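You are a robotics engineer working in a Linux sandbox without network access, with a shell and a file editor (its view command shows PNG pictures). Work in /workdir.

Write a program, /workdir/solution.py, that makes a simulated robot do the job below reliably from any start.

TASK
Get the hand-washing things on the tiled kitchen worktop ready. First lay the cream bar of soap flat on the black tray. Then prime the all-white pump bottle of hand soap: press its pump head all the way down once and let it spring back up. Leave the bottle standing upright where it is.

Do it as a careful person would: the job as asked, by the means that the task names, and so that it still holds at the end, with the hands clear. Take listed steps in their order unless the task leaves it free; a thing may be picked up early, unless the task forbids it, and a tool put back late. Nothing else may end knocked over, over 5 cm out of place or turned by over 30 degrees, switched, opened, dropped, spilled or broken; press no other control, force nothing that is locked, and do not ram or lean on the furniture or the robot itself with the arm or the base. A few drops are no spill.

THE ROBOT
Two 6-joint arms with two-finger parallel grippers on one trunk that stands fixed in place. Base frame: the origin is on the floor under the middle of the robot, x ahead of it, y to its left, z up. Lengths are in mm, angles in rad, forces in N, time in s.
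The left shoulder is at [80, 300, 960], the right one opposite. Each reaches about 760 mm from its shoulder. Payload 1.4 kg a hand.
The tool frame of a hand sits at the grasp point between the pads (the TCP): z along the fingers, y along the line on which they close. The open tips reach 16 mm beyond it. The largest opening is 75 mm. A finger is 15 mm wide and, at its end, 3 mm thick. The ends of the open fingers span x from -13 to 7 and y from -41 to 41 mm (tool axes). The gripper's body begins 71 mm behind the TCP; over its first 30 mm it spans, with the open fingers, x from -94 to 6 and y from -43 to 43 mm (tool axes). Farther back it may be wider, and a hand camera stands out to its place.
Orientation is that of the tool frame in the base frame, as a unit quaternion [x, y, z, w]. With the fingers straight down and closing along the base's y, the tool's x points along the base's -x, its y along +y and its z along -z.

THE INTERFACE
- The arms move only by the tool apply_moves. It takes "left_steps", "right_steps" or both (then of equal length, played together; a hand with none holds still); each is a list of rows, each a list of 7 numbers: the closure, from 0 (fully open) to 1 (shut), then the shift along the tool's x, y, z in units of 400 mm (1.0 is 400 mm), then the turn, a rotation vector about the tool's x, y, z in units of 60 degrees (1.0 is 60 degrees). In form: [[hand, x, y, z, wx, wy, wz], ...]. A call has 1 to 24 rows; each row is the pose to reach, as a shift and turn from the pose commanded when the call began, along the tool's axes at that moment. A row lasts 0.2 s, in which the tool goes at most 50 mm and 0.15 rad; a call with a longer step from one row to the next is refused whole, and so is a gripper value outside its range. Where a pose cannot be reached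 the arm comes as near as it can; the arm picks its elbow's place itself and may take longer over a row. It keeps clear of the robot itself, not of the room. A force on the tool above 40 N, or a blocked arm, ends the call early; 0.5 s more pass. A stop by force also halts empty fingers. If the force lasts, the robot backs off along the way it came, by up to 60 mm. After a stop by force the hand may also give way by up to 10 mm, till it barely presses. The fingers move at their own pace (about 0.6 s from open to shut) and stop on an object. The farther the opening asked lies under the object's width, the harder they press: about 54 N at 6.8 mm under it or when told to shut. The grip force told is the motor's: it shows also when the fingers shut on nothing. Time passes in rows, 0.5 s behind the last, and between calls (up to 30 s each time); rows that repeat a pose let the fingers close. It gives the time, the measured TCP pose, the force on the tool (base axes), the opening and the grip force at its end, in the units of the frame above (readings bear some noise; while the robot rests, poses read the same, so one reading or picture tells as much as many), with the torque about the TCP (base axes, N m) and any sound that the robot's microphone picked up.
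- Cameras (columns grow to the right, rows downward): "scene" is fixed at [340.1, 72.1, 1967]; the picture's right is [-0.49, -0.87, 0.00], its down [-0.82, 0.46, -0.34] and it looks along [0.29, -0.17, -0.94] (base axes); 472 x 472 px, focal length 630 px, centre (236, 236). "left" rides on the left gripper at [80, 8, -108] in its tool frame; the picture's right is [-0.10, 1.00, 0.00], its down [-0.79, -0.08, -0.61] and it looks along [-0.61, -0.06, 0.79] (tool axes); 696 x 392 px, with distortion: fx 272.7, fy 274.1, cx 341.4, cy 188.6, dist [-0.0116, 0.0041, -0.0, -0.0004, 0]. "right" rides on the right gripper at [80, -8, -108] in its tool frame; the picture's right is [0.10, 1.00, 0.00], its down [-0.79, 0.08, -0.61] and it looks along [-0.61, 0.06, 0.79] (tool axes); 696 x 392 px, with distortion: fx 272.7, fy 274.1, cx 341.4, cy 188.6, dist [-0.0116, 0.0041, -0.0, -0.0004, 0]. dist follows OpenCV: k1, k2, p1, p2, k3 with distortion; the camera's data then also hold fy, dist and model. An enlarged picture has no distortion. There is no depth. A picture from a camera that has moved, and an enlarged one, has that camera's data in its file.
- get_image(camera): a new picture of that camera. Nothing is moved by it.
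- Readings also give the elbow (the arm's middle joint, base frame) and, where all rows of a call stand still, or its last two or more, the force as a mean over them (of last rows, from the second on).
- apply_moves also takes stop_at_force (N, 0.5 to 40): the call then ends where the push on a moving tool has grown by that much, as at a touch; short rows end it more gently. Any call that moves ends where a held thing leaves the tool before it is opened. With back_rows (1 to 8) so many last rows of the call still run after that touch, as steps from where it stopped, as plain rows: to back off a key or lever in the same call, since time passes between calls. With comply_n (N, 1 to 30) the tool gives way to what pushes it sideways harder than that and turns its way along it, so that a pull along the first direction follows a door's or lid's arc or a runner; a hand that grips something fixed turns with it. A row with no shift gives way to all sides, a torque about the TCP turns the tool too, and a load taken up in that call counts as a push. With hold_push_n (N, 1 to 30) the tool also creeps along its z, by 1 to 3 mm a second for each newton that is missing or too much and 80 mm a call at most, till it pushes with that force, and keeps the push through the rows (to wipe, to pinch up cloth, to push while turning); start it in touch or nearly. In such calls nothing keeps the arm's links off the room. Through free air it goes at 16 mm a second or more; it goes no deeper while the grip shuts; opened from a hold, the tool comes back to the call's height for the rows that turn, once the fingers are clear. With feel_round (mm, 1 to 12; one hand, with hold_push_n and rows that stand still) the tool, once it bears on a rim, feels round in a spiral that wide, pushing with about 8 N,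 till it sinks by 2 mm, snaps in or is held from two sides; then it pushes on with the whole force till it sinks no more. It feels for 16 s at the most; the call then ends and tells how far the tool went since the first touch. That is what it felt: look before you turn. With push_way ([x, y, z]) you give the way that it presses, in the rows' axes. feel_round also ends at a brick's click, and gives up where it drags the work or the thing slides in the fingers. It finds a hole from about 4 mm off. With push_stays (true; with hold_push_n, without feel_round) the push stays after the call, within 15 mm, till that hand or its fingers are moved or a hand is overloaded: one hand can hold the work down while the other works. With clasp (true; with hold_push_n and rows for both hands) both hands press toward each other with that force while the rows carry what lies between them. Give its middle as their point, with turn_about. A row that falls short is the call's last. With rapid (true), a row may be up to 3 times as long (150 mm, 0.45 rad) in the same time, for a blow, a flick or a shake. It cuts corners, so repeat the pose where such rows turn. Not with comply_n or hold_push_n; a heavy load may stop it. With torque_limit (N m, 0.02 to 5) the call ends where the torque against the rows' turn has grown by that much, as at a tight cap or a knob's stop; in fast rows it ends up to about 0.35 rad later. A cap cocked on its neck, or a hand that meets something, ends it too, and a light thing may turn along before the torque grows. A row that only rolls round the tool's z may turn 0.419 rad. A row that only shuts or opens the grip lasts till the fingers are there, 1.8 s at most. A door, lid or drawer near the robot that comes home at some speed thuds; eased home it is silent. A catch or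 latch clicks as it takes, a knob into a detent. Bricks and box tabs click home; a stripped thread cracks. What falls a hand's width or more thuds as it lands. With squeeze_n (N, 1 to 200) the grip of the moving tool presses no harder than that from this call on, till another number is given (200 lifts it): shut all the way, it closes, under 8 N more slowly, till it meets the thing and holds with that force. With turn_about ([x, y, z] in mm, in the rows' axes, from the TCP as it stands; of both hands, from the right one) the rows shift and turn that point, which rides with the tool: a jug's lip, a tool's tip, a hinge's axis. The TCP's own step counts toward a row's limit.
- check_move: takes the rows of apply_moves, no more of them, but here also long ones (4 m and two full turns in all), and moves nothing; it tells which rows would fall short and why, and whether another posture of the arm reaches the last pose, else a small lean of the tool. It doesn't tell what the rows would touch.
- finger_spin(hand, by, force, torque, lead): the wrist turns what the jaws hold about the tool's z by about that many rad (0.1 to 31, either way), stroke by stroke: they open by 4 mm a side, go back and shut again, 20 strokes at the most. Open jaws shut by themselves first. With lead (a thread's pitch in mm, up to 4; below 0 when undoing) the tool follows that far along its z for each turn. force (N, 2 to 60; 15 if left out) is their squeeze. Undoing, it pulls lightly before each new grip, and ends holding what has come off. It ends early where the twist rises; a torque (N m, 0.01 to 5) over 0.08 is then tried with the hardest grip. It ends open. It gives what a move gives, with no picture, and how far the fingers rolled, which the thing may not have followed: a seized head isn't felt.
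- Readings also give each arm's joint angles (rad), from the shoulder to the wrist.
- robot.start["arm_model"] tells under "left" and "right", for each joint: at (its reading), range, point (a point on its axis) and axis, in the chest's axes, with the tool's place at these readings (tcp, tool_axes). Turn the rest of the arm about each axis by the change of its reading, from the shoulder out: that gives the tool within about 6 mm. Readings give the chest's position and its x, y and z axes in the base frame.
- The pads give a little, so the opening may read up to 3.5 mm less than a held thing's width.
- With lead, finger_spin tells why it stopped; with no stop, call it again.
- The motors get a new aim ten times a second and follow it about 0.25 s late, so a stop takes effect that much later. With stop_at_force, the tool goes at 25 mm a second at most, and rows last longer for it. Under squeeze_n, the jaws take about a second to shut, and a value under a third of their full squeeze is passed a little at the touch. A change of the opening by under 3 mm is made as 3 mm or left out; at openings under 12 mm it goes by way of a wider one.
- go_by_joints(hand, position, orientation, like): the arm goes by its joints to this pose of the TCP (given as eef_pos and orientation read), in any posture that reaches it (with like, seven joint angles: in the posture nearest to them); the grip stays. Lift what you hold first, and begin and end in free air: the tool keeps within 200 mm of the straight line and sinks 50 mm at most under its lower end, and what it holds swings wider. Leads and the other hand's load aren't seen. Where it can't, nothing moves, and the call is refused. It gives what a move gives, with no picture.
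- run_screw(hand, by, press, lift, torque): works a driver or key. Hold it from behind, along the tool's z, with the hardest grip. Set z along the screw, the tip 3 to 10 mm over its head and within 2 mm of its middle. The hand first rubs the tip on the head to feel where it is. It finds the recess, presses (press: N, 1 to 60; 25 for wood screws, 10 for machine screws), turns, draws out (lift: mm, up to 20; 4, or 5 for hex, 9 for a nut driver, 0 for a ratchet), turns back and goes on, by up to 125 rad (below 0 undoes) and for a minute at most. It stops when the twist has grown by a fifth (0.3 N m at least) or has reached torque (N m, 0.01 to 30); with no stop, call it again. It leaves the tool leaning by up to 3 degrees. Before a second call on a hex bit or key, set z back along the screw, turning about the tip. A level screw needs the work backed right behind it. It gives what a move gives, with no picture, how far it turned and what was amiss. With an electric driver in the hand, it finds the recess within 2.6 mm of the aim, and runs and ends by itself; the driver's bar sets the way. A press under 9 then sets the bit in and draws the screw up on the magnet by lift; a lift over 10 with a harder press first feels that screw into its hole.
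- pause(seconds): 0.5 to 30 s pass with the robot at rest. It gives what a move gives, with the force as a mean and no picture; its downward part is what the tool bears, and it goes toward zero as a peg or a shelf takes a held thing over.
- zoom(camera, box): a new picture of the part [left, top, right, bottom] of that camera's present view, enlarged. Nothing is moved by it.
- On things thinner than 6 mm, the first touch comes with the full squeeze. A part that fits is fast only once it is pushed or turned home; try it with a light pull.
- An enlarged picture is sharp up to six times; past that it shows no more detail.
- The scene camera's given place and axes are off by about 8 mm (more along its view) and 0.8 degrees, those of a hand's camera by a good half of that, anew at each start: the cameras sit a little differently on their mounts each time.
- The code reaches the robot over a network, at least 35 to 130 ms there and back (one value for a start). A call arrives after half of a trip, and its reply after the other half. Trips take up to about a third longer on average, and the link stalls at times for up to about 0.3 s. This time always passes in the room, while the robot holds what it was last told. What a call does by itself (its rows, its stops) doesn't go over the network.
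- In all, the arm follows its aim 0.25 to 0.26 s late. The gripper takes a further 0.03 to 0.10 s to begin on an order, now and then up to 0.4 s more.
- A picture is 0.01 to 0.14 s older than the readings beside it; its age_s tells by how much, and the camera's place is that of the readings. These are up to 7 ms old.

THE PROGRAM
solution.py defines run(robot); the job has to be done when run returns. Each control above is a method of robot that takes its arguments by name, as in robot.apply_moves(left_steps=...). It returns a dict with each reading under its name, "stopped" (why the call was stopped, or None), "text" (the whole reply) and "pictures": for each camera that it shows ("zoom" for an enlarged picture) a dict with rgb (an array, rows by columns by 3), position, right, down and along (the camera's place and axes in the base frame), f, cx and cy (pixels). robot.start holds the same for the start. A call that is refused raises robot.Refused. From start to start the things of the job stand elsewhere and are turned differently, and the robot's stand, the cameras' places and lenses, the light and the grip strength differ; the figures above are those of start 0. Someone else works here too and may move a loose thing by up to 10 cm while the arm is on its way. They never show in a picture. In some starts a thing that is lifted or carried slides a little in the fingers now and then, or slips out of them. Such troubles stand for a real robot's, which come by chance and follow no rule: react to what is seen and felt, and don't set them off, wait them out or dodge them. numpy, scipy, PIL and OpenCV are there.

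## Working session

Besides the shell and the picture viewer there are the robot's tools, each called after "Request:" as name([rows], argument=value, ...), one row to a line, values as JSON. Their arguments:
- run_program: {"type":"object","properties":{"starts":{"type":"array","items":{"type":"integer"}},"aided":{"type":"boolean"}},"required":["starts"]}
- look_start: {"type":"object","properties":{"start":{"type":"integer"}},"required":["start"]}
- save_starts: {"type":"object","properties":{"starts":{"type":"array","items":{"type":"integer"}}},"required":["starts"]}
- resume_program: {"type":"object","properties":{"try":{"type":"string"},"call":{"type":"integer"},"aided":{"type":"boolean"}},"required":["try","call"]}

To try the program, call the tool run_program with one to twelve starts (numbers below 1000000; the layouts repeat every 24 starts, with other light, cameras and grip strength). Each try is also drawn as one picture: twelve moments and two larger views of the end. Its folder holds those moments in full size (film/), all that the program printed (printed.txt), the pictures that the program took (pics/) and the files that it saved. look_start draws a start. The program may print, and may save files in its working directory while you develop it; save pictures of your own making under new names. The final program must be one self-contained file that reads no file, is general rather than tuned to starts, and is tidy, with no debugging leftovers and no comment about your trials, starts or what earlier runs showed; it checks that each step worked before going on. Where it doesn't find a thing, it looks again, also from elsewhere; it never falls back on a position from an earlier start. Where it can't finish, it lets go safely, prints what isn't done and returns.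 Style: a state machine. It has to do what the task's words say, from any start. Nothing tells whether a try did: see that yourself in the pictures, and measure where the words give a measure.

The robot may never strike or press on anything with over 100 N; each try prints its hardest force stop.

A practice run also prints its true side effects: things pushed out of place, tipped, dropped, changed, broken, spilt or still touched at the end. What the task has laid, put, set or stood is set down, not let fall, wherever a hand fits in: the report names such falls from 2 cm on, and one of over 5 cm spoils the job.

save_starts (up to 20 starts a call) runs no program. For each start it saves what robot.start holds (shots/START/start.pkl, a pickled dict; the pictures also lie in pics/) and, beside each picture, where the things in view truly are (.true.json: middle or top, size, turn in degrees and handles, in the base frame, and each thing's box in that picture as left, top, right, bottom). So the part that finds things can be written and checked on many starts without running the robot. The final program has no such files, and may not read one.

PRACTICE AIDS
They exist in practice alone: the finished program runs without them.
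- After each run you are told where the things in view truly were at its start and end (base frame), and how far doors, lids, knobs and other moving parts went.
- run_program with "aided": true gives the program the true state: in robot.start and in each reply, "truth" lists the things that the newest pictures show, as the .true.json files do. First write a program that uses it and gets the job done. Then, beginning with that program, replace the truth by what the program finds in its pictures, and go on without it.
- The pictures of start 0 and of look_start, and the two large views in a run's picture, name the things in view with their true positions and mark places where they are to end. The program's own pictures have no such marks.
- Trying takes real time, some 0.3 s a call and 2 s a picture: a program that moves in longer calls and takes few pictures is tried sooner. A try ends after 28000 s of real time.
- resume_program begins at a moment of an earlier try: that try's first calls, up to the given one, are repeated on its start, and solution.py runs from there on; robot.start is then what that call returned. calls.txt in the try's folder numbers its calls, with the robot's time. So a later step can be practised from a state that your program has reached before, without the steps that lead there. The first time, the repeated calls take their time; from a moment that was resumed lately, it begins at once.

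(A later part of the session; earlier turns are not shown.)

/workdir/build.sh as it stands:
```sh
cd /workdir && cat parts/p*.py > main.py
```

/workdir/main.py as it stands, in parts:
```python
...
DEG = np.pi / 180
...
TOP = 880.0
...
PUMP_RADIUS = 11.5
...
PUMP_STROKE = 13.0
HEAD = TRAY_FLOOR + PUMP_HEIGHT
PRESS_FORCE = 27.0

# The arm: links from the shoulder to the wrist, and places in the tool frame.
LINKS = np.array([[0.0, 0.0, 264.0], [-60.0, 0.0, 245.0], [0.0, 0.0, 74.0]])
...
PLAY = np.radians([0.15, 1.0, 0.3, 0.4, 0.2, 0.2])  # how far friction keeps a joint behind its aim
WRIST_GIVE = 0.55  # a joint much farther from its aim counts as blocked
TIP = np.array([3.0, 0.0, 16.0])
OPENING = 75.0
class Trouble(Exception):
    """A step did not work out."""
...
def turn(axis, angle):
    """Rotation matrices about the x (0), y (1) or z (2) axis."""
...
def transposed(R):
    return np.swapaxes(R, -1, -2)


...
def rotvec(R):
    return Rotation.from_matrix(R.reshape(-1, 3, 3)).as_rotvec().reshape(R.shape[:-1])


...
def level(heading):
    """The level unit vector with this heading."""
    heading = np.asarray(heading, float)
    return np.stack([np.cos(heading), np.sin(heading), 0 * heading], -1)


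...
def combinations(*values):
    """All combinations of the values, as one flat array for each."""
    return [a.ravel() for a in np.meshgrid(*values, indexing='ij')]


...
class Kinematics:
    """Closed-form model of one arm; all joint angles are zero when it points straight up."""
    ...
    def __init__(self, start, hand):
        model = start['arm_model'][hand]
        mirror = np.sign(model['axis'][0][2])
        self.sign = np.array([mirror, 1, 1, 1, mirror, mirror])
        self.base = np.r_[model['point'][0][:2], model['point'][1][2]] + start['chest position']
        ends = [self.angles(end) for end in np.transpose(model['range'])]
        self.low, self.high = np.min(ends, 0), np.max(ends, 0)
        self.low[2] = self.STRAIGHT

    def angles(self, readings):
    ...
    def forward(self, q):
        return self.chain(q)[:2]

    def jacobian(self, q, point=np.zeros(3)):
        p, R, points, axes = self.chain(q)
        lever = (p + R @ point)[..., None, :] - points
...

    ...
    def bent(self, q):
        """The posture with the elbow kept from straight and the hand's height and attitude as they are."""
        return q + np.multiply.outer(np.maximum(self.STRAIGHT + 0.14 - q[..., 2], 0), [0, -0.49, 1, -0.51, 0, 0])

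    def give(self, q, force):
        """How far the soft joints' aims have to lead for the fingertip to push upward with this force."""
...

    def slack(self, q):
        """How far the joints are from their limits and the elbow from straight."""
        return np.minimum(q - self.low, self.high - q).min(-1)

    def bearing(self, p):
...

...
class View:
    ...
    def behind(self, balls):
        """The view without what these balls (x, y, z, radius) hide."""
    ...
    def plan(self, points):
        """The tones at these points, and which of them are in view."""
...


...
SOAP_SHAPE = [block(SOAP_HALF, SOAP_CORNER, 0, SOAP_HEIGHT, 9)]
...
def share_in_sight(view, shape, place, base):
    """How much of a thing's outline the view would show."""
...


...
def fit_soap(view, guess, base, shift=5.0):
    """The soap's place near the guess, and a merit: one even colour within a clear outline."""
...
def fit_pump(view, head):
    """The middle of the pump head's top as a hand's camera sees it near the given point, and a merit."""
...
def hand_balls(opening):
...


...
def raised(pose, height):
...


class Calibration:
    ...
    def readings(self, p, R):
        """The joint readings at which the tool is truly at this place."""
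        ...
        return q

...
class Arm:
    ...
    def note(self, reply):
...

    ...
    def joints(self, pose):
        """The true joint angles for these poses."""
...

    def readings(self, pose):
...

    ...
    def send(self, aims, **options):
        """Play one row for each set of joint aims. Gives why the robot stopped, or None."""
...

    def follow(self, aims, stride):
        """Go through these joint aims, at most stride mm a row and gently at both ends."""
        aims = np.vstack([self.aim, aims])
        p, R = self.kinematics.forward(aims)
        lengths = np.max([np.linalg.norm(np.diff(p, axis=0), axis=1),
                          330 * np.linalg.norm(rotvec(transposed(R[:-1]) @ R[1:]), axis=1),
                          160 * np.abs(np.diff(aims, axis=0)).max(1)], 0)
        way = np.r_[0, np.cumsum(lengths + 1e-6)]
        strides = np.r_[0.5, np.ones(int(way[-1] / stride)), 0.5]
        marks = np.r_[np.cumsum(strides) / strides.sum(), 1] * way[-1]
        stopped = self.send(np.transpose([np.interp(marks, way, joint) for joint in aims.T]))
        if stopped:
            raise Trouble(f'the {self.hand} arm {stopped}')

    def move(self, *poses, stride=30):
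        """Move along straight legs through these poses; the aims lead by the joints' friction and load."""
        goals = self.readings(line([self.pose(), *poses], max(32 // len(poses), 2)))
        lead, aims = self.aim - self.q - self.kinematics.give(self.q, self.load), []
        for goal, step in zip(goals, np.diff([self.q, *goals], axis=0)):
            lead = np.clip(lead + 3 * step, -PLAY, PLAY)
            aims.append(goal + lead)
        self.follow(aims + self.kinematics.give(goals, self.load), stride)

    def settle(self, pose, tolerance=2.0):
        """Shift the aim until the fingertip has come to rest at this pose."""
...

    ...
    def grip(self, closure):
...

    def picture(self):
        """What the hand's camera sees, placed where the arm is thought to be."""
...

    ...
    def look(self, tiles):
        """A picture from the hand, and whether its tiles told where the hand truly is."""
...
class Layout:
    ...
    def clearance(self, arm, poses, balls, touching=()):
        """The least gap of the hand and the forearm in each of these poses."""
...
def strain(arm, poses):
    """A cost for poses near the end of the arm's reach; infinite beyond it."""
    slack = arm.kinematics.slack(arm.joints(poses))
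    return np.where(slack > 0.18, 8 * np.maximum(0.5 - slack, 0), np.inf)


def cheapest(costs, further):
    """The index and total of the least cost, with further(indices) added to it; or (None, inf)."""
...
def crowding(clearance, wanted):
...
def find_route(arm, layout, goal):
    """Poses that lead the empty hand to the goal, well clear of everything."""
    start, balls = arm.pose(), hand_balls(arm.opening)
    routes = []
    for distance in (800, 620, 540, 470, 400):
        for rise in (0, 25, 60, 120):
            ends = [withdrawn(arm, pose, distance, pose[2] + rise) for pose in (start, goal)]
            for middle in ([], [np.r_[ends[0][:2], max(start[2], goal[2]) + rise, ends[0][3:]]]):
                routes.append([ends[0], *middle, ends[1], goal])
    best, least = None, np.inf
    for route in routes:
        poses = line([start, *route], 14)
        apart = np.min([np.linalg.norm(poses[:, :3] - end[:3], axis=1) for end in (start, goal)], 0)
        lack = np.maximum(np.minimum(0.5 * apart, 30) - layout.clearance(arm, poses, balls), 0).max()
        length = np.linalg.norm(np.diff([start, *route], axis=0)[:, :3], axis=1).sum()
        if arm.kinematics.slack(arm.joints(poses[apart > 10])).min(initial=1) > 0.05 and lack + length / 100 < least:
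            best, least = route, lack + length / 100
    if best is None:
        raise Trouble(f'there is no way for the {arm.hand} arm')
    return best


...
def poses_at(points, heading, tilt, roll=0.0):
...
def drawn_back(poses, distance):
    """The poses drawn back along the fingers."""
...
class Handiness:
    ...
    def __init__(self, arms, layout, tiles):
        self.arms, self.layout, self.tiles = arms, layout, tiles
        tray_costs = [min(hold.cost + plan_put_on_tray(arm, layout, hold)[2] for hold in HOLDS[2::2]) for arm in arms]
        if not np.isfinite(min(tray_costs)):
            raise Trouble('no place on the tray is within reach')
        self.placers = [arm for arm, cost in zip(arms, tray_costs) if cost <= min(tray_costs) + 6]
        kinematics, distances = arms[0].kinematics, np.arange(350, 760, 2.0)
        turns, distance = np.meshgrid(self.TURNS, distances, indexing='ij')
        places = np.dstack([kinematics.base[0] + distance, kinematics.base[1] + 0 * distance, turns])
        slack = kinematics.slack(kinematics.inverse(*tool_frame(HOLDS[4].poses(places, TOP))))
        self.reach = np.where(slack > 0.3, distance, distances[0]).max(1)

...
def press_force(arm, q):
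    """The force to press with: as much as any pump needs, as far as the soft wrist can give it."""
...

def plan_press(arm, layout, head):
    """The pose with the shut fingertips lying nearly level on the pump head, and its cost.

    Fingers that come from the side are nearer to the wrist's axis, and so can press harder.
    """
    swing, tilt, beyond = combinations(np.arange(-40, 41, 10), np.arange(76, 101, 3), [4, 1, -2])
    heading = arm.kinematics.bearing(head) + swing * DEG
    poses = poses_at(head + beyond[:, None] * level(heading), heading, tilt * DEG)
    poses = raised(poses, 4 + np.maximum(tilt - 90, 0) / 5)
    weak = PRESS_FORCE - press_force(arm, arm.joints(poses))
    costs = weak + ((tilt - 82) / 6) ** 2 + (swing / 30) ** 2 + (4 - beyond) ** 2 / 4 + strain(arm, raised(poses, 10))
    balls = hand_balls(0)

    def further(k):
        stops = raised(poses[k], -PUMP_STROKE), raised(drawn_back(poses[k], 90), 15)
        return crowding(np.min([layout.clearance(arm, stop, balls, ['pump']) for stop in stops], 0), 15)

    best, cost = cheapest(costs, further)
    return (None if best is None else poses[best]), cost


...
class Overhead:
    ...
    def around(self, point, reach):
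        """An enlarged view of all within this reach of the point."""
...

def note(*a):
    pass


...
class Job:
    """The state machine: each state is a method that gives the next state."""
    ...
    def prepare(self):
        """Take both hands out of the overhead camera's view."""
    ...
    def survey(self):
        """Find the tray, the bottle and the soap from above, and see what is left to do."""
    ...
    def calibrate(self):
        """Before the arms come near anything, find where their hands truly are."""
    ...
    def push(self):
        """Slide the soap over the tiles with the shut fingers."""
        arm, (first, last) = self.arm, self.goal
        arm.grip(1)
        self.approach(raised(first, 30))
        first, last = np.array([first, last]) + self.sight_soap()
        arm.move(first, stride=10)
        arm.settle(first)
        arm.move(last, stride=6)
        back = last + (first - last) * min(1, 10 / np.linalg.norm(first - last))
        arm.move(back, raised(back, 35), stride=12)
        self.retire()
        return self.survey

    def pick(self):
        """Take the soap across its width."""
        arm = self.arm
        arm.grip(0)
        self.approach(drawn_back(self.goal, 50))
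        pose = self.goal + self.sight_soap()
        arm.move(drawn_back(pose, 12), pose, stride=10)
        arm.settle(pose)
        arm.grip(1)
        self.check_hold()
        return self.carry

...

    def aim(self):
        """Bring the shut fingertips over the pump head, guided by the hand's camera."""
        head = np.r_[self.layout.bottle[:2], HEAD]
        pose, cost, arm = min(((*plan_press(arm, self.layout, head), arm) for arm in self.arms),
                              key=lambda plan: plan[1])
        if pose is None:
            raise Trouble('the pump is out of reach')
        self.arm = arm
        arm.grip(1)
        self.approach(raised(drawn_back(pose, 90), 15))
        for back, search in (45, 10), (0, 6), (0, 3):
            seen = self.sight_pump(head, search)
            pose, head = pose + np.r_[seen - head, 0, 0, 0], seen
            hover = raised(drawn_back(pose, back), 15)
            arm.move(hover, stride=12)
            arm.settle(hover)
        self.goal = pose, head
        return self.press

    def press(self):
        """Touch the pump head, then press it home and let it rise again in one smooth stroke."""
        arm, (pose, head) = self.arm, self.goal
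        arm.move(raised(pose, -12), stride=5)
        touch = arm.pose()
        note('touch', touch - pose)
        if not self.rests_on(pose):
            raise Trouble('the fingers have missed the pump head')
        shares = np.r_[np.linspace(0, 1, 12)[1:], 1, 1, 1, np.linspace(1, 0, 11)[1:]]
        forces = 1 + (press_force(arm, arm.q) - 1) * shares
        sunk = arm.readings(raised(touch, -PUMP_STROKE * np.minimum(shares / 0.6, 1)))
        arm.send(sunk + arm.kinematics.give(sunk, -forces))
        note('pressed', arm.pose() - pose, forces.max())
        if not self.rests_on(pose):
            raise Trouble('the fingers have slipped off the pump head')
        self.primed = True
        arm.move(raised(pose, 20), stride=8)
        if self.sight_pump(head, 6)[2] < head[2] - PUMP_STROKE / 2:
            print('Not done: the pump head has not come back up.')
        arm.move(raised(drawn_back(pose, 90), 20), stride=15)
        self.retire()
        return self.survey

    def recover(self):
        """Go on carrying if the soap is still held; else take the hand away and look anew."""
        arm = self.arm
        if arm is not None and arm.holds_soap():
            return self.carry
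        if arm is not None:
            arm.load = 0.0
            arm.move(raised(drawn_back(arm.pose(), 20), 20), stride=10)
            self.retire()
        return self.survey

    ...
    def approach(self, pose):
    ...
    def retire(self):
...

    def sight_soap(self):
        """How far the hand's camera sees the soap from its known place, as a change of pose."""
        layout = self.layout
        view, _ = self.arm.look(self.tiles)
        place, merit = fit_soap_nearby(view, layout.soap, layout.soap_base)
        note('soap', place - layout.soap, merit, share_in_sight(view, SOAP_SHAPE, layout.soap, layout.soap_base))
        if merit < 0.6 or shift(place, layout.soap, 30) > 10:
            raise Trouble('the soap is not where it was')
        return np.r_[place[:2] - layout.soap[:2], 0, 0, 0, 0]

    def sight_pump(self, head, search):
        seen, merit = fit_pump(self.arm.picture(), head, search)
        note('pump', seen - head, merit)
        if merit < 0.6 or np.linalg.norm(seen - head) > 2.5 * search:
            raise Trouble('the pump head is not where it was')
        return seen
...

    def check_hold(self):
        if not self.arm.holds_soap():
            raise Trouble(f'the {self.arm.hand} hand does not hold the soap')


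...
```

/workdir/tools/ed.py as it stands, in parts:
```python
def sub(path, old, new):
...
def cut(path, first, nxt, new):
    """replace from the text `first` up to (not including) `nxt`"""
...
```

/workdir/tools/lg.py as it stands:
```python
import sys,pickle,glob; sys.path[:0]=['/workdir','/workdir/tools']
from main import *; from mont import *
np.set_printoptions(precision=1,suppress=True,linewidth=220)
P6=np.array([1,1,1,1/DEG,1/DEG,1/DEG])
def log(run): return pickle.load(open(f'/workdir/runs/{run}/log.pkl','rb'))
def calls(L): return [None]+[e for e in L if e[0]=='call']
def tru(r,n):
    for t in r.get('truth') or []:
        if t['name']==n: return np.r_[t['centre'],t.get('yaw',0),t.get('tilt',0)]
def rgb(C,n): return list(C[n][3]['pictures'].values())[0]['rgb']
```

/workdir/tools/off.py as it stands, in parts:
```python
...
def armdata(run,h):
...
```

```bash
cd /workdir; grep -h -A3 -E 'pump|> aim' runs/018_start{0,2,3}/trace.txt | grep -E 'pump|aim|press' | cut -c1-200 | head -40; cd tools; cat > a_.py <<'E'
from off import *
from scipy.optimize import least_squares
def model(K,q,x,mode,alpha):
    p,R=K.forward(q); J=K.jacobian(q); d=x[:6]/300
    if mode=='joint': dq=d
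    else:
        e=J@d; e[:,:3]*=alpha
        if mode=='tool': e[:,:3]+=R@x[10:13]
        if mode=='base': e[:,:3]+=x[10:13]
        dq=np.linalg.solve(J,e[...,None])[...,0]
    p,R=K.forward(q+dq)
    Z=turn(2,x[9]/300); c=np.array([650,0,0])
    return (p-c)@Z.T+c+x[6:9],Z@R
def data(run,h):
    a,out,o=armdata(run,h); K=a.kinematics
    q=np.array([e[0] for e in out]); P=np.array([e[3] for e in out]); RR=np.array([e[4] for e in out]); b=q[:,2]-K.STRAIGHT
    ok=np.ones(len(q),bool)
    for i in range(len(q)):
        if (b[i]<26*DEG or (i and b[i-1]<20*DEG and b[i]<45*DEG)): ok[i]=False
    if run=='019_start2': ok[1]=False
    return K,q[ok],P[ok],RR[ok]
for run,h in (('019_start0','right'),('019_start2','right'),('018_start2','right'),('018_start2','left'),('018_start3','right')):
    K,q,P,RR=data(run,h)
    for mode,al in (('joint',0),('none',0),('none',.3),('none',.5),('tool',0),('base',0),('base',.3)):
        def res(x):
            p,R=model(K,q,x,mode,al); return np.c_[P-p,rotvec(RR@transposed(R))/DEG*2]
        f=least_squares(lambda x:np.r_[res(x).ravel(),x/[8,8,8,20,20,20,4,4,2,2,8,8,8]],np.zeros(13),loss='soft_l1',f_scale=2)
        print(run,h,len(q),mode,al,'%.1f'%f.cost,'rms',np.sqrt((res(f.x)**2).mean(0))*[1,1,1,.5,.5,.5],'dq',f.x[:6]/300/DEG,'base',f.x[6:9],round(f.x[9]/300/DEG,1),f.x[10:])
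E
python3 a_.py
```

```text
> aim 113  
    120 pump [0.6 5.  6.7] 0.82
    125 pump [-0.9 -1.2  2.5] 0.84
    132 pump [ 1.1  6.7 -6.6] 0.66
  TROUBLE the pump head is not where it was
> aim 139  
    146 pump [-3.2  1.2  6.2] 0.83
    153 pump [2.4 1.9 2.3] 0.82
    160 pump [ 2.8 -2.7  5.2] 0.68
> press 166 right  [ 734.1 -134.  1074.7   43.7   88.     0. ]
  TROUBLE the fingers have slipped off the pump head
> aim 176  
    183 pump [-2.2  3.2  7.1] 0.82
    190 pump [ 1.5 -0.8  1.3] 0.82
    195 pump [ 2.3 -2.4  5.3] 0.67
> press 201 right  [ 734.  -132.1 1074.7   43.9   88.     0. ]
  TROUBLE the fingers have slipped off the pump head
> aim 211  
    218 pump [0.2 5.  6.8] 0.83
    221 pump [ 0.8 -0.2  2.8] 0.84
    228 pump [10.9  6.7  2.3] 0.82
  TROUBLE the pump head is not where it was
> aim 235  
    242 pump [-3.6  1.3  4.4] 0.81
    246 pump [3.9 3.2 4.8] 0.83
    252 pump [10.3  6.4 11.6] 0.83
  TROUBLE the pump head is not where it was
> aim 259  
    266 pump [-3.1  1.8  5.5] 0.83
    273 pump [3.  2.3 4. ] 0.84
    280 pump [ 9.4  5.6 10.4] 0.85
  TROUBLE the pump head is not where it was
> aim 287  
    294 pump [-3.1  1.7  6.2] 0.82
    297 pump [3.  3.5 2.6] 0.84
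    300 pump [10.6  4.9 12. ] 0.84
  TROUBLE the pump head is not where it was
> aim 307  
    314 pump [-3.4  0.3  5.7] 0.84
    318 pump [2.7 3.6 2.9] 0.83
019_start0 right 11 joint 0 29.9 rms [1.1 1.3 0.9 0.2 0.2 0.1] dq [ 0.3  0.  -0.7 -4.5 -0.5  2.4] base [-19.4  -4.6  -1.3] 0.0 [0. 0. 0.]
019_start0 right 11 none 0 70.1 rms [1.9 2.9 2.  0.3 0.1 0.1] dq [-0.5 -0.6 -0.6 -4.1 -1.   1.9] base [-3.1 10.1 13.3] 0.2 [0. 0. 0.]
019_start0 right 11 none 0.3 42.5 rms [1.5 1.8 1.4 0.2 0.2 0.1] dq [ 0.5  1.1 -3.1 -3.4 -0.4  2.6] base [-9.4  4.3  7.4] 0.1 [0. 0. 0.]
019_start0 right 11 none 0.5 29.9 rms [1.2 1.4 1.1 0.2 0.2 0.1] dq [ 0.7  0.7 -2.8 -3.4 -0.4  2.7] base [-12.5   0.3   3.1] 0.0 [0. 0. 0.]
019_start0 right 11 tool 0 48.7 rms [1.2 2.2 2.2 0.2 0.1 0.1] dq [-0.  -0.6 -0.6 -4.2 -0.5  2.4] base [-3.4  6.8  1.1] 0.4 [-8.2  3.3 -9.1]
019_start0 right 11 base 0 57.8 rms [1.9 2.6 2.1 0.2 0.1 0.1] dq [-0.4 -0.6 -0.6 -4.2 -0.6  2.1] base [0.3 1.9 1. ] 0.4 [-4.5  8.2 12.4]
019_start0 right 11 base 0.3 33.4 rms [1.5 1.4 1.3 0.2 0.1 0.1] dq [ 0.1  2.5 -1.3 -6.7 -0.4  2.4] base [-1.7  0.7  0.8] 0.3 [-10.    4.2  12.4]
019_start2 right 8 joint 0 35.3 rms [2.  1.8 0.9 0.3 0.5 0.4] dq [-0.3  0.7 -1.4 -2.3 -1.8 -4. ] base [-13.2   0.4   0.5] -0.4 [0. 0. 0.]
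019_start2 right 8 none 0 51.2 rms [1.8 1.9 2.6 0.3 0.4 0.4] dq [-1.1 -0.4 -0.4 -2.4 -2.4 -4.7] base [-0.5  6.5  8.4] -0.6 [0. 0. 0.]
019_start2 right 8 none 0.3 42.4 rms [1.7 1.8 2.  0.3 0.4 0.4] dq [-1.   0.9 -3.  -1.1 -2.3 -4.6] base [-5.6  5.7  4.2] -0.5 [0. 0. 0.]
019_start2 right 8 none 0.5 38.1 rms [1.8 1.8 1.5 0.3 0.4 0.4] dq [-0.6  1.1 -2.9 -1.3 -2.1 -4.3] base [-8.4  4.   2.2] -0.5 [0. 0. 0.]
019_start2 right 8 tool 0 44.7 rms [1.7 1.8 2.7 0.3 0.4 0.4] dq [-1.2 -0.4 -0.4 -2.4 -2.2 -4.6] base [1.5 5.1 1.5] -0.2 [-3.6  3.1 -6.1]
019_start2 right 8 base 0 46.6 rms [1.8 1.9 2.6 0.3 0.4 0.4] dq [-1.1 -0.4 -0.4 -2.4 -2.3 -4.7] base [1.4 2.4 0.9] -0.5 [-2.3  4.2  7.5]
019_start2 right 8 base 0.3 37.5 rms [1.9 1.6 1.7 0.3 0.4 0.4] dq [-1.5  2.4 -1.4 -4.2 -2.4 -4.9] base [-0.8  1.9  0.8] -0.3 [-7.3  4.8  8.7]
018_start2 right 6 joint 0 29.6 rms [1.  0.6 3.9 0.3 0.9 0.1] dq [ 0.3 -1.3  1.9 -3.8 -1.2 -3.2] base [-4.9 -2.7 -1.5] 0.1 [0. 0. 0.]
018_start2 right 6 none 0 46.7 rms [0.6 3.  4.2 0.3 0.8 0.1] dq [-1.  -0.4 -0.4 -2.5 -1.5 -3.6] base [0.2 6.1 7.2] 0.8 [0. 0. 0.]
018_start2 right 6 none 0.3 34.9 rms [0.7 1.6 4.2 0.4 0.8 0.1] dq [ 1.   0.  -1.9 -1.5 -0.5 -2.4] base [-1.8  0.8  2.4] 0.4 [0. 0. 0.]
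018_start2 right 6 none 0.5 29.7 rms [0.8 0.8 4.1 0.4 0.8 0.1] dq [ 0.8 -0.  -1.2 -2.2 -0.7 -2.7] base [-3.4 -1.7  0.7] 0.2 [0. 0. 0.]
018_start2 right 6 tool 0 27.9 rms [0.5 0.6 4.1 0.3 0.8 0.1] dq [-0.6 -0.4 -0.4 -2.6 -1.8 -3.9] base [-4.2 -3.9  0.7] 0.0 [-9.1  6.4 -0.2]
018_start2 right 6 base 0 40.9 rms [0.7 2.8 4.3 0.3 0.8 0.1] dq [-0.9 -0.4 -0.4 -2.5 -1.4 -3.6] base [-1.   0.1  0.2] 0.8 [0.6 5.6 7. ]
018_start2 right 6 base 0.3 32.8 rms [0.9 1.1 4.2 0.4 0.8 0.1] dq [ 0.5  1.3 -0.7 -3.9 -0.7 -2.8] base [-1.3 -0.7  0.3] 0.4 [-2.2  2.   6.7]
018_start2 left 3 joint 0 11.9 rms [0.1 1.9 1.1 0.1 0.5 0.1] dq [-1.  -2.   2.9 -3.7 -1.8  3.9] base [-2.2 -1.1 -1.2] 0.1 [0. 0. 0.]
018_start2 left 3 none 0 9.5 rms [1.7 0.6 0.7 0.1 0.2 0.1] dq [-0.8 -0.4 -0.4 -2.4 -2.   4.1] base [ 0.9 -4.3  5.3] -0.0 [0. 0. 0.]
018_start2 left 3 none 0.3 6.3 rms [1.2 1.1 0.4 0.1 0.3 0.1] dq [-1.  -1.4 -0.1 -1.7 -2.   4. ] base [-0.9 -3.1  0.5] 0.1 [0. 0. 0.]
018_start2 left 3 none 0.5 7.0 rms [0.8 1.5 0.5 0.1 0.3 0.1] dq [-1.  -1.4  0.9 -2.6 -2.   4. ] base [-2.  -2.1 -0.5] 0.1 [0. 0. 0.]
018_start2 left 3 tool 0 3.9 rms [0.4 0.6 0.6 0.1 0.1 0.1] dq [-0.3 -0.4 -0.4 -2.5 -1.7  4.5] base [-0.8 -6.2  0.5] 0.0 [-4.4  2.3 -3.1]
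018_start2 left 3 base 0 6.4 rms [1.7 0.6 0.7 0.1 0.2 0.1] dq [-0.5 -0.4 -0.4 -2.5 -1.9  4.2] base [-0.6 -1.2  0.2] -0.1 [ 0.9 -2.9  5.2]
018_start2 left 3 base 0.3 6.1 rms [1.2 1.2 0.5 0.1 0.2 0.1] dq [-0.8 -1.   0.1 -2.2 -2.   4.1] base [-0.4 -1.6  0.1] -0.0 [-1.3 -2.1  1.5]
018_start3 right 12 joint 0 8.4 rms [0.4 0.6 0.3 0.3 0.1 0.1] dq [ 0.6 -0.1 -0.2 -1.7  1.5 -0.1] base [-6.7  2.  -0.6] -0.5 [0. 0. 0.]
018_start3 right 12 none 0 21.3 rms [0.4 2.  0.4 0.3 0.1 0.1] dq [-0.5 -0.2 -0.2 -1.5  1.  -0.5] base [-1.7  8.4  5.4] -0.0 [0. 0. 0.]
018_start3 right 12 none 0.3 14.7 rms [0.3 1.3 0.3 0.3 0.1 0.1] dq [ 0.9  0.6 -2.  -0.6  1.8  0.3] base [-3.6  5.5  2.7] -0.2 [0. 0. 0.]
018_start3 right 12 none 0.5 10.7 rms [0.3 0.8 0.3 0.3 0.1 0.1] dq [ 0.9  0.8 -2.1 -0.8  1.7  0.2] base [-5.2  3.2  1.6] -0.3 [0. 0. 0.]
018_start3 right 12 tool 0 9.7 rms [0.3 0.8 0.3 0.3 0.1 0.1] dq [-0.4 -0.2 -0.2 -1.6  0.8 -0.8] base [-7.4  2.   0.7] -0.5 [-8.5  2.5  1.4]
018_start3 right 12 base 0 16.9 rms [0.3 2.  0.4 0.3 0.1 0.1] dq [-0.5 -0.2 -0.2 -1.5  1.1 -0.6] base [-1.6  1.3  0.1] -0.0 [-0.3  6.9  5.3]
018_start3 right 12 base 0.3 11.4 rms [0.4 1.  0.3 0.3 0.1 0.1] dq [ 0.1  2.2 -1.  -3.2  1.4 -0.2] base [-2.6  1.3  0.2] -0.1 [-3.4  5.2  7.5]
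```

```bash
cd /workdir/tools; cat > e_.py <<'E'
from ed import *
sub(1,"self.low[2] = self.STRAIGHT\n","self.low[2] = self.STRAIGHT + LEAST_BEND\n")
sub(1,"WRIST_GIVE = 0.55","LEAST_BEND = 0.28  # a straighter arm truly reaches no farther, and strays from its readings\nWRIST_GIVE = 0.55")
sub(1,"np.maximum(self.STRAIGHT + 0.14 - q[..., 2], 0)","np.maximum(self.low[2] - q[..., 2], 0)")
sub(1,'"""How far the joints are from their limits and the elbow from straight."""','"""How far the joints are from their limits."""')
sub(5,"np.where(slack > 0.18, 8 * np.maximum(0.5 - slack, 0), np.inf)","np.where(slack > 0.08, 12 * np.maximum(0.3 - slack, 0), np.inf)")
sub(5,"np.where(slack > 0.3, distance","np.where(slack > 0.14, distance")
sub(5,".min(initial=1) > 0.05 and",".min(initial=1) > 0 and")
cut(4,"    def follow(self","    def move(",'''    def follow(self, aims, stride):
        """Go through these joint aims: at most stride mm a row, slowly near full reach, gently at both ends."""
        aims = self.kinematics.bent(np.vstack([self.aim, aims]))
        p, R = self.kinematics.forward(aims)
        lengths = np.max([np.linalg.norm(np.diff(p, axis=0), axis=1),
                          330 * np.linalg.norm(rotvec(transposed(R[:-1]) @ R[1:]), axis=1),
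                          160 * np.abs(np.diff(aims, axis=0)).max(1),
                          10 * stride * np.abs(np.diff(1 / (aims[:, 2] - Kinematics.STRAIGHT)))], 0)
        way = np.r_[0, np.cumsum(lengths + 1e-6)]
        strides = np.r_[0.5, np.ones(int(way[-1] / stride)), 0.5]
        marks = np.r_[np.cumsum(strides) / strides.sum(), 1] * way[-1]
        stopped = self.send(np.transpose([np.interp(marks, way, joint) for joint in aims.T]))
        if stopped:
            raise Trouble(f'the {self.hand} arm {stopped}')

''')
cut(5,"def plan_press(",None,'''def plan_press(arm, layout, head):
    """The pose with the fingertips lying nearly level across the pump head, and its cost."""
    tilt, beyond = combinations(np.arange(70, 106, 2), np.arange(9, -8, -2))
    heading = arm.kinematics.bearing(head)
    poses = poses_at(head + beyond[:, None] * level(heading), heading, tilt * DEG)
    poses = raised(poses, 4 + (beyond + PUMP_RADIUS) * np.maximum(tilt - 90, 0) * DEG)
    weak = PRESS_FORCE - press_force(arm, arm.joints(poses))
    costs = weak / 4 + ((tilt - 83) / 8) ** 2 + ((9 - beyond) / 4) ** 2 + strain(arm, raised(poses, 8))
    balls = hand_balls(PRESS_OPENING)

    def further(k):
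        stops = raised(poses[k], -PUMP_STROKE), raised(drawn_back(poses[k], 90), 15)
        return crowding(np.min([layout.clearance(arm, stop, balls, ['pump']) for stop in stops], 0), 15)

    best, cost = cheapest(costs, further)
    return (None if best is None else poses[best]), cost
''')
sub(1,"PRESS_FORCE = 27.0\n","PRESS_FORCE = 27.0\nPRESS_OPENING = 8.0\n")
cut(6,"    def aim(self)","    def recover(",'''    def aim(self):
        """Bring the fingertips over the pump head, guided by the hand's camera."""
        head = np.r_[self.layout.bottle[:2], HEAD]
        pose, cost, arm = min(((*plan_press(arm, self.layout, head), arm) for arm in self.arms),
                              key=lambda plan: plan[1])
        if pose is None:
            raise Trouble('the pump is out of reach')
        self.arm = arm
        arm.grip(1 - PRESS_OPENING / OPENING)
        self.approach(raised(drawn_back(pose, 90), 18))
        for back in 45, 0:
            seen = self.sight_pump(head)
            pose, head = pose + np.r_[seen - head, 0, 0, 0], seen
            hover = raised(drawn_back(pose, back), 18)
            arm.move(hover, stride=12)
            arm.settle(hover, 3)
        self.goal = pose, head
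        return self.press

    def press(self):
        """Touch the pump head, then press it home and let it rise again in one smooth stroke."""
        arm, (pose, head) = self.arm, self.goal
        seen = self.sight_pump(head)
        pose, head = pose + np.r_[seen - head, 0, 0, 0], seen
        arm.move(raised(pose, 6), stride=5)
        resting = arm.readings(pose)
        arm.follow([resting + arm.kinematics.give(resting, -2.5)], 8)
        touch = arm.pose()
        note('touch', touch - pose, (arm.q[2] - Kinematics.STRAIGHT) / DEG)
        seen = self.sight_pump(head)
        note('miss', (seen - touch[:3]) @ turn(2, touch[3]))
        self.overhead.around(head, 60)
        shares = np.r_[np.linspace(0, 1, 12)[1:], 1, 1, 1, np.linspace(1, 0, 11)[1:]]
        forces = 2.5 + (min(press_force(arm, arm.q), TEST_FORCE) - 2.5) * shares
        sunk = arm.readings(raised(touch, -PUMP_STROKE * np.minimum(shares / 0.6, 1) * TEST_SINK))
        arm.send(sunk + arm.kinematics.give(sunk, -forces))
        note('pressed', arm.pose() - touch, forces.max())
        seen = self.sight_pump(head)
        note('miss', (seen - arm.pose()[:3]) @ turn(2, touch[3]))
        self.primed = True
        arm.move(raised(pose, 20), stride=8)
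        if self.sight_pump(head)[2] < head[2] - PUMP_STROKE / 2:
            print('Not done: the pump head has not come back up.')
        arm.move(raised(drawn_back(pose, 90), 20), stride=15)
        self.retire()
        return self.survey

''')
cut(6,"    def sight_soap(","    def check_hold(",'''    def sight_soap(self):
        """Fix the hand's place by the tiles, and look past the arm whether the soap is still there."""
        layout = self.layout
        self.arm.look(self.tiles)
        view = self.overhead.around(np.r_[layout.soap[:2], TOP + 12], 80).behind(self.arm.balls())
        share = share_in_sight(view, SOAP_SHAPE, layout.soap, layout.soap_base)
        place, merit = fit_soap(view, layout.soap, layout.soap_base, shift=3)
        note('soap', place - layout.soap, merit, share)

    def sight_pump(self, head):
        seen, merit = fit_pump(self.arm.picture(), head)
        note('pump', seen - head, merit)
        return seen if merit > 0.5 and np.linalg.norm(seen - head) < 20 else head

''')
sub(6,"        first, last = np.array([first, last]) + self.sight_soap()\n","        self.sight_soap()\n")
sub(6,"        pose = self.goal + self.sight_soap()\n        arm.move(drawn_back(pose, 12), pose, stride=10)\n        arm.settle(pose)","        self.sight_soap()\n        arm.move(drawn_back(self.goal, 12), self.goal, stride=10)\n        arm.settle(self.goal)")
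sub(6,"def note(*a):","TEST_FORCE, TEST_SINK = 99, 1\n\n\ndef note(*a):")
E
python3 e_.py; cd ..; sh build.sh; cat > solution.py <<'E'
import sys
sys.path.insert(0,'/workdir')
import dev,pickle,main
from main import *
def exp(robot):
    main.TEST_FORCE,main.TEST_SINK=11,0.5
    J=Job(robot); J.prepare(); J.survey(); J.calibrate(); J.aim(); J.press()
def run(robot):
    dev.run(robot,exp)
E
```

```text
(no output)
```

Request:
run_program(starts=[0,2,22,5], aided=true)

```text
start 0: the program ran to its end; ended at 88 s after 63 calls; force stops 0; side effects: none; picture: runs/022_start0/film.png
truly, at the start (base frame, mm): bar of soap middle [654.0, 75.0, 892.0], turned -56.0 degrees; tea tray top [729.0, -204.0, 885.0], turned 86.0 degrees; hand soap pump middle [732.0, -162.0, 1050.0], slid to -0.0 (shut 0.0, open 13.0); left burner knob middle [507.0, -430.0, 780.0], turned to -0.0 degrees (shut 0.0, open 150.0); rear burner knob middle [507.0, -430.0, 700.0], turned to 0.0 degrees (shut 0.0, open 150.0); lacquer tray middle [729.0, -204.0, 889.0], turned 86.0 degrees; hand soap bottle middle [732.0, -154.0, 957.0], turned -3.0 degrees; chopstick drawer middle [702.0, -61.0, 767.0], slid to 0.0 (shut 0.0, open 400.0); right sink cupboard door middle [523.0, 448.0, 505.0], turned to 0.0 degrees (shut 0.0, open 100.0); fish grill drawer middle [602.0, -655.0, 704.0], slid to 0.0 (shut 0.0, open 320.0)
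truly, at the end (base frame, mm): bar of soap middle [654.0, 75.0, 892.0], turned -56.0 degrees; tea tray top [729.0, -204.0, 885.0], turned 86.0 degrees; hand soap pump middle [732.0, -162.0, 1050.0], slid to -0.0 (shut 0.0, open 13.0); left burner knob middle [507.0, -430.0, 780.0], turned to -0.0 degrees (shut 0.0, open 150.0); rear burner knob middle [507.0, -430.0, 700.0], turned to 0.0 degrees (shut 0.0, open 150.0); lacquer tray middle [729.0, -204.0, 889.0], turned 86.0 degrees; hand soap bottle middle [732.0, -154.0, 957.0], turned -4.0 degrees
truly, parts that move: hand soap pump slides from 0 (shut) to 13 (open) mm: -0 at the start, -0 to 1.5 on the way, -0 at the end; left burner knob turns from 0 (shut) to 150 (open) degrees: -0 at the start, -0 to -0 on the way, -0 at the end; rear burner knob turns from 0 (shut) to 150 (open) degrees: 0 at the start, 0 to 0 on the way, 0 at the end; chopstick drawer slides from 0 (shut) to 400 (open) mm: 0 at the start, 0 to 0 on the way, 0 at the end; right sink cupboard door turns from 0 (shut) to 100 (open) degrees: 0 at the start, 0 to 0 on the way, 0 at the end; fish grill drawer slides from 0 (shut) to 320 (open) mm: 0 at the start, 0 to 0 on the way, 0 at the end

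start 2: the program ran to its end; ended at 84 s after 65 calls; force stops 0; side effects: none; picture: runs/022_start2/film.png
truly, at the start (base frame, mm): bar of soap middle [627.0, 86.0, 892.0], turned -134.0 degrees; tea tray top [636.0, -260.0, 886.0], turned -77.0 degrees; hand soap pump middle [646.0, -301.0, 1051.0], slid to -0.0 (shut 0.0, open 13.0); left burner knob middle [507.0, -430.0, 780.0], turned to -0.0 degrees (shut 0.0, open 150.0); lacquer tray middle [636.0, -260.0, 890.0], turned -77.0 degrees; rear burner knob middle [507.0, -430.0, 700.0], turned to 0.0 degrees (shut 0.0, open 150.0); hand soap bottle middle [647.0, -309.0, 957.0], turned -167.0 degrees; chopstick drawer middle [702.0, -61.0, 767.0], slid to 0.0 (shut 0.0, open 400.0); right sink cupboard door middle [523.0, 448.0, 505.0], turned to 0.0 degrees (shut 0.0, open 100.0); fish grill drawer middle [602.0, -655.0, 704.0], slid to 0.0 (shut 0.0, open 320.0)
truly, at the end (base frame, mm): bar of soap middle [627.0, 86.0, 892.0], turned -134.0 degrees; tea tray top [636.0, -260.0, 886.0], turned -77.0 degrees; hand soap pump middle [646.0, -301.0, 1051.0], slid to -0.0 (shut 0.0, open 13.0); left burner knob middle [507.0, -430.0, 780.0], turned to -0.0 degrees (shut 0.0, open 150.0); hand soap bottle middle [647.0, -309.0, 957.0], turned -167.0 degrees; lacquer tray middle [636.0, -260.0, 890.0], turned -77.0 degrees; rear burner knob middle [507.0, -430.0, 700.0], turned to 0.0 degrees (shut 0.0, open 150.0)
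truly, parts that move: hand soap pump slides from 0 (shut) to 13 (open) mm: -0 at the start, -0 to 1.2 on the way, -0 at the end; left burner knob turns from 0 (shut) to 150 (open) degrees: -0 at the start, -0 to -0 on the way, -0 at the end; rear burner knob turns from 0 (shut) to 150 (open) degrees: 0 at the start, 0 to 0 on the way, 0 at the end; chopstick drawer slides from 0 (shut) to 400 (open) mm: 0 at the start, 0 to 0 on the way, 0 at the end; right sink cupboard door turns from 0 (shut) to 100 (open) degrees: 0 at the start, 0 to 0 on the way, 0 at the end; fish grill drawer slides from 0 (shut) to 320 (open) mm: 0 at the start, 0 to 0 on the way, 0 at the end

start 22: the program ran to its end; ended at 77 s after 53 calls; force stops 0; side effects: none; picture: runs/022_start22/film.png
truly, at the start (base frame, mm): bar of soap middle [688.0, 101.0, 892.0], turned -12.0 degrees; tea tray top [794.0, -136.0, 885.0], turned -77.0 degrees; hand soap pump middle [804.0, -177.0, 1050.0], slid to -0.0 (shut 0.0, open 13.0); left burner knob middle [507.0, -480.0, 780.0], turned to 0.0 degrees (shut 0.0, open 150.0); rear burner knob middle [507.0, -480.0, 700.0], turned to 0.0 degrees (shut 0.0, open 150.0); chopstick drawer middle [702.0, -111.0, 767.0], slid to 0.0 (shut 0.0, open 400.0); right sink cupboard door middle [523.0, 398.0, 505.0], turned to 0.0 degrees (shut 0.0, open 100.0); lacquer tray middle [794.0, -136.0, 889.0], turned -77.0 degrees; hand soap bottle middle [806.0, -185.0, 957.0], turned -166.0 degrees
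truly, at the end (base frame, mm): bar of soap middle [688.0, 101.0, 892.0], turned -12.0 degrees; tea tray top [794.0, -136.0, 885.0], turned -76.0 degrees; hand soap pump middle [804.0, -177.0, 1050.0], slid to -0.0 (shut 0.0, open 13.0); left burner knob middle [507.0, -480.0, 780.0], turned to 0.0 degrees (shut 0.0, open 150.0); rear burner knob middle [507.0, -480.0, 700.0], turned to 0.0 degrees (shut 0.0, open 150.0)
truly, parts that move: hand soap pump slides from 0 (shut) to 13 (open) mm: -0 at the start, -0 to 1.8 on the way, -0 at the end; left burner knob turns from 0 (shut) to 150 (open) degrees: 0 at the start, 0 to 0 on the way, 0 at the end; rear burner knob turns from 0 (shut) to 150 (open) degrees: 0 at the start, 0 to 0 on the way, 0 at the end; chopstick drawer slides from 0 (shut) to 400 (open) mm: 0 at the start, 0 to 0 on the way, 0 at the end; right sink cupboard door turns from 0 (shut) to 100 (open) degrees: 0 at the start, 0 to 0 on the way, 0 at the end

start 5: the program ran to its end; ended at 10 s after 25 calls; force stops 0; side effects: none; picture: runs/022_start5/film.png
truly, at the start (base frame, mm): bar of soap middle [551.0, 111.0, 893.0], turned 147.0 degrees; tea tray top [652.0, -134.0, 886.0], turned 30.0 degrees; hand soap pump middle [689.0, -113.0, 1051.0], slid to -0.0 (shut 0.0, open 13.0); left burner knob middle [507.0, -430.0, 780.0], turned to 0.0 degrees (shut 0.0, open 150.0); rear burner knob middle [507.0, -430.0, 700.0], turned to -0.0 degrees (shut 0.0, open 150.0); lacquer tray middle [652.0, -134.0, 890.0], turned 30.0 degrees; hand soap bottle middle [695.0, -109.0, 957.0], turned -60.0 degrees; chopstick drawer middle [702.0, -61.0, 767.0], slid to 0.0 (shut 0.0, open 400.0); right sink cupboard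 door middle [523.0, 448.0, 505.0], turned to 0.0 degrees (shut 0.0, open 100.0); fish grill drawer middle [602.0, -655.0, 704.0], slid to 0.0 (shut 0.0, open 320.0)
truly, at the end (base frame, mm): bar of soap middle [551.0, 111.0, 893.0], turned 147.0 degrees; tea tray top [652.0, -134.0, 886.0], turned 30.0 degrees; hand soap pump middle [689.0, -113.0, 1051.0], slid to -0.0 (shut 0.0, open 13.0); left burner knob middle [507.0, -430.0, 780.0], turned to 0.0 degrees (shut 0.0, open 150.0); rear burner knob middle [507.0, -430.0, 700.0], turned to -0.0 degrees (shut 0.0, open 150.0); lacquer tray middle [652.0, -134.0, 890.0], turned 30.0 degrees; hand soap bottle middle [695.0, -109.0, 957.0], turned -60.0 degrees
truly, parts that move: hand soap pump slides from 0 (shut) to 13 (open) mm: -0 at the start, -0 to -0 on the way, -0 at the end; left burner knob turns from 0 (shut) to 150 (open) degrees: 0 at the start, 0 to 0 on the way, 0 at the end; rear burner knob turns from 0 (shut) to 150 (open) degrees: -0 at the start, -0 to -0 on the way, -0 at the end; chopstick drawer slides from 0 (shut) to 400 (open) mm: 0 at the start, 0 to 0 on the way, 0 at the end; right sink cupboard door turns from 0 (shut) to 100 (open) degrees: 0 at the start, 0 to 0 on the way, 0 at the end; fish grill drawer slides from 0 (shut) to 320 (open) mm: 0 at the start, 0 to 0 on the way, 0 at the end
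n)(spy)
         ~~~~~~~~~~~~~~~~^^^^^
  File "solution.py", line 7, in exp
    J=Job(robot); J.prepare(); J.survey(); J.calibrate(); J.aim(); J.press()
                               ~~~~~~~~^^
  File "/workdir/dev.py", line 55, in g
    try: r=f(s)
           ~^^^
  File "/workdir/main.py", line 1360, in survey
    raise Trouble('the soap is not in sight')
main.Trouble: the soap is not in sight
```

```bash
cd /workdir; for s in 0 2 22 5; do echo == $s; grep -A100 '^> aim' runs/022_start$s/trace.txt | cut -c1-200; done
```

```text
== 0
> aim 34  
   grip 35 right 0.89 8.6
    37 watch [ 1.2 -0.  -0.1] 0.71 0.89
    37       [ 0.2 -0.   0.1] 0.87 0.64
   settle 40 [ 1.5 -0.3 -9.3] -> [ 1.3  0.9 -1.3  0.1  0.  -0. ] 2
    41 watch [ 1.2 -0.1 -0. ] 0.72 0.77
    41       [ 0.1 -0.   0.3] 0.87 0.64
    42 pump [13.1  0.1 -2.6] 0.58
   settle 45 [ 0.3 -0.8 -5.6] -> [ 0.4  0.5 -1.6 -0.  -0.2 -0.1] 2
    46 pump [-1.2 -1.   2. ] 0.53
   settle 50 [ 0.9  0.2 -4.1] -> [-0.4 -0.1  2.6  0.   0.4 -0. ] 3
> press 50 right  [ 749.7 -136.  1060.4   13.7   82.     0. ]
    51 pump [-0.6 -0.3  4.4] 0.62
    53 touch [-3.2 -0.8 -7.8  0.  -1.8  0. ] 27.55
    54 pump [-3.2 -0.2 -4.4] 0.63
    54 miss [ -8.9   0.5 -30. ]
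    56 pressed [ 1.4  0.3 -0.5  0.   0.2  0. ] 11.0
    57 pump [ 0.3  1.  -4.3] 0.75
    57 miss [-6.7  0.9  3.1]
    59 pump [1.  0.9 0.2] 0.61
== 2
> aim 38  
   grip 39 right 0.89 7.4
    41 watch [-0.1  0.3 -0.2] 0.63 1.0
    41       [-0.  -0.  -0.9] 0.64 0.6
    43 watch [-0.1  0.4 -0.2] 0.6 0.96
    43       [ 0.  -0.1 -0.5] 0.64 0.6
   settle 45 [ 0.8  1.1 -5.3] -> [ 2.   0.  -0.6  0.  -0.1 -0. ] 1
    46 watch [-0.1  0.4 -0.2] 0.6 0.95
    46       [-0.  -0.1 -0.8] 0.64 0.6
    47 pump [ 7.   0.7 -1.2] 0.53
   settle 50 [-0.1  0.1 -6.3] -> [ 0.9  0.2 -2.8 -0.  -0.4  0.1] 2
    51 pump [ 4.8 -1.2 -1.8] 0.64
   settle 53 [-1.3 -0.  -7.9] -> [ 1.4 -0.7  1.1  0.2 -0.  -0. ] 1
> press 53 right  [ 664.2 -321.9 1058.    -2.1   82.     0. ]
    54 pump [ 0.3 -0.6  0.9] 0.57
    56 touch [-1.5  0.4 -5.2  0.1 -1.   0. ] 78.14
    57 pump [-8.9  1.2 -2.9] 0.75
    57 miss [-16.4   0.5 -99.2]
    59 pressed [ 1.1  0.1 -0.9  0.   0.6  0.1] 11.0
    60 pump [-4.9  1.2 -2.5] 0.73
    60 miss [-13.5   0.6 -19.5]
    62 pump [-6.7 -0.1 -1.7] 0.59
== 22
> aim 28  
   grip 29 right 0.89 8.9
    31 watch [ 0.8 -0.  -0. ] 0.69 1.0
    31       [-0.1 -0.  90.4] 0.81 0.62
   settle 33 [-0.2 -1.4 -7.2] -> [ 1.5 -1.1  0.9 -0.2  0.3 -0.1] 1
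    34 watch [ 0.9  0.  -0. ] 0.7 0.89
    34       [-0.1 -0.  -0.2] 0.8 0.59
    35 pump [ 2.2 -2.5  2.4] 0.78
   settle 37 [-0.2 -1.  -5.8] -> [ 0.1  0.7 -1.8  0.2 -0.7 -0.1] 1
    38 pump [ 1.7 -2.5  1.3] 0.7
   settle 40 [-0.7  1.6 -3.7] -> [ 0.3 -0.2  0.   0.  -0.2  0.2] 1
> press 40 right  [ 807.9 -200.4 1065.3    8.    92.     0. ]
    41 pump [6.9 0.7 3. ] 0.65
    43 touch [-0.1  0.8 -8.1  0.1 -0.7 -0. ] 23.02
    44 pump [ 0.8  1.5 -0.8] 0.56
    44 miss [ -6.    0.6 154.4]
    46 pressed [-1.3 -0.2  0.1  0.  -0.5 -0. ] 11.0
    47 pump [2.2 1.9 0.8] 0.5
    47 miss [ -3.2   0.8 243.2]
    49 pump [2.3 1.  2.6] 0.69
== 5
```

```bash
cd /workdir/tools; cat > a_.py <<'E'
from lg import *
L=log('022_start0'); C=calls(L)
for n in (52,53,56):
    c=C[n]; print(n,c[1]); print(np.array(c[2]['right_steps'])*[1,400,400,400,60,60,60]); print(c[3]['text'])
E
python3 a_.py | grep -v left_; sed -n 50,60p ../runs/022_start0/calls.txt; for r in 008 009 010 011 012; do echo $r; grep -n -i -E 'give|stiff|force' ../runs/${r}_start0/solution.py | head -8 | cut -c1-200; done
```

```text
52 apply_moves
[[ 0.9  1.1  0.   0.2 -0.   0.1  0. ]
 [ 0.9  3.1  0.1  0.6 -0.   0.1  0. ]
 [ 0.9  0.   0.  -1.   0.  -0.3 -0. ]
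 [ 0.9 -0.9  0.  -1.9  0.  -0.5 -0. ]
 [ 0.9  2.1  0.1 -1.4  0.1 -0.3 -0. ]
 [ 0.9  3.7  0.1 -1.1  0.1 -0.2 -0. ]
 [ 0.9  3.7  0.1 -1.1  0.1 -0.2 -0. ]]
clock: 65.4
right_eef_pos: [752.5, -157.4, 1057.7]
right_orientation: [-0.101, 0.777, 0.061, 0.618]
right_force: [-3.8, 0.1, -2.0]
right_torque: [0.03, 0.03, -0.01]
right_opening: 8.6
right_finger_force: 0.0
right_joint angles: [0.199, 0.946, 0.0, 0.703, 0.152, 1.545, -0.037]
right_elbow: [289.0, -254.1, 1115.0]
right joints allow a turn about the tool's z of: [2.094, -1.92]
chest position: [0.0, -0.0, 959.8]
chest axes: [[1.0, 0.0, 0.0], [0.0, 1.0, 0.0], [0.0, 0.0, 1.0]]
53 apply_moves
[[ 0.9  3.7  0.2  0.6 -0.   0.5  0. ]
 [ 0.9 11.2  0.6  1.8 -0.1  1.4  0. ]
 [ 0.9 18.6  1.   2.9 -0.2  2.4  0.1]
 [ 0.9 26.1  1.5  3.8 -0.2  3.3  0.1]
 [ 0.9 33.5  1.9  4.7 -0.3  4.3  0.1]
 [ 0.9 41.   2.3  5.5 -0.4  5.2  0.1]
 [ 0.9 48.4  2.7  6.1 -0.4  6.2  0.1]
 [ 0.9 52.1  3.   6.4 -0.5  6.6  0.1]
 [ 0.9 52.1  3.   6.4 -0.5  6.6  0.1]]
clock: 67.7
right_eef_pos: [751.1, -156.0, 1042.0]
right_orientation: [-0.103, 0.787, 0.061, 0.605]
right_force: [-6.3, -1.2, 0.8]
right_torque: [-0.02, -0.02, -0.01]
right_opening: 8.6
right_finger_force: 0.2
right_joint angles: [0.201, 0.955, 0.0, 0.721, 0.159, 1.545, -0.038]
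right_elbow: [290.9, -253.0, 1113.2]
right joints allow a turn about the tool's z of: [2.094, -1.92]
chest position: [0.0, -0.0, 959.8]
chest axes: [[1.0, 0.0, 0.0], [0.0, 1.0, 0.0], [0.0, 0.0, 1.0]]
56 apply_moves
[[  0.9  19.2   0.6  -0.7  -0.1   3.4   0. ]
 [  0.9  30.9   1.    0.2  -0.2   5.1   0.1]
 [  0.9  42.6   1.5   0.9  -0.3   6.8   0.1]
 [  0.9  54.2   1.9   1.4  -0.3   8.5   0.2]
 [  0.9  65.8   2.3   1.6  -0.4  10.2   0.2]
 [  0.9  77.3   2.7   1.5  -0.4  11.9   0.3]
 [  0.9  88.4   3.1   1.1  -0.5  13.6   0.3]
 [  0.9  98.8   3.5   0.3  -0.5  15.3   0.4]
 [  0.9 109.2   3.9  -0.7  -0.6  17.    0.4]
 [  0.9 119.5   4.3  -2.   -0.7  18.7   0.5]
 [  0.9 129.7   4.7  -3.4  -0.7  20.4   0.5]
 [  0.9 129.7   4.7  -3.4  -0.7  20.4   0.5]
 [  0.9 129.7   4.7  -3.4  -0.7  20.4   0.5]
 [  0.9 129.7   4.7  -3.4  -0.7  20.4   0.5]
 [  0.9 118.4   4.3  -1.8  -0.7  18.5   0.5]
 [  0.9 107.1   3.8  -0.5  -0.6  16.7   0.4]
 [  0.9  95.7   3.4   0.5  -0.5  14.8   0.4]
 [  0.9  84.2   3.    1.3  -0.5  12.9   0.3]
 [  0.9  71.5   2.5   1.6  -0.4  11.1   0.3]
 [  0.9  58.8   2.    1.5  -0.3   9.2   0.2]
 [  0.9  46.    1.6   1.1  -0.3   7.3   0.2]
 [  0.9  33.2   1.1   0.4  -0.2   5.5   0.1]
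 [  0.9  20.4   0.7  -0.6  -0.1   3.6   0. ]
 [  0.9   7.5   0.2  -2.   -0.1   1.7  -0. ]]
clock: 73.3
right_eef_pos: [752.8, -156.5, 1040.4]
right_orientation: [-0.102, 0.786, 0.06, 0.606]
right_force: [-2.7, 0.3, 1.9]
right_torque: [0.0, -0.14, -0.01]
right_opening: 8.6
right_finger_force: 0.1
right_joint angles: [0.201, 0.962, 0.0, 0.714, 0.155, 1.545, -0.037]
right_elbow: [291.9, -253.0, 1110.8]
right joints allow a turn about the tool's z of: [2.094, -1.92]
chest position: [-0.1, -0.0, 959.8]
chest axes: [[1.0, 0.0, 0.0001], [0.0, 1.0, 0.0], [-0.0001, 0.0, 1.0]]
50 63.3 s apply_moves
51 63.3 s get_image
52 65.4 s apply_moves
53 67.7 s apply_moves
54 67.8 s get_image
55 67.9 s zoom
56 73.3 s apply_moves
57 73.4 s get_image
58 77.4 s apply_moves
59 77.5 s get_image
60 83.0 s apply_moves
008
14:        if r['stopped'] or r[h+'_force'][2]>33: break
009
010
18:    seat(); rep(x.up('T2',robot.apply_moves(right_steps=pressrows(x,h,F,drop=np.minimum(13,np.array(F))),stop_at_force=12),h))
011
27:    rep(x.up('T3',robot.apply_moves(right_steps=rows+back,stop_at_force=25,back_rows=3),h))
012
```

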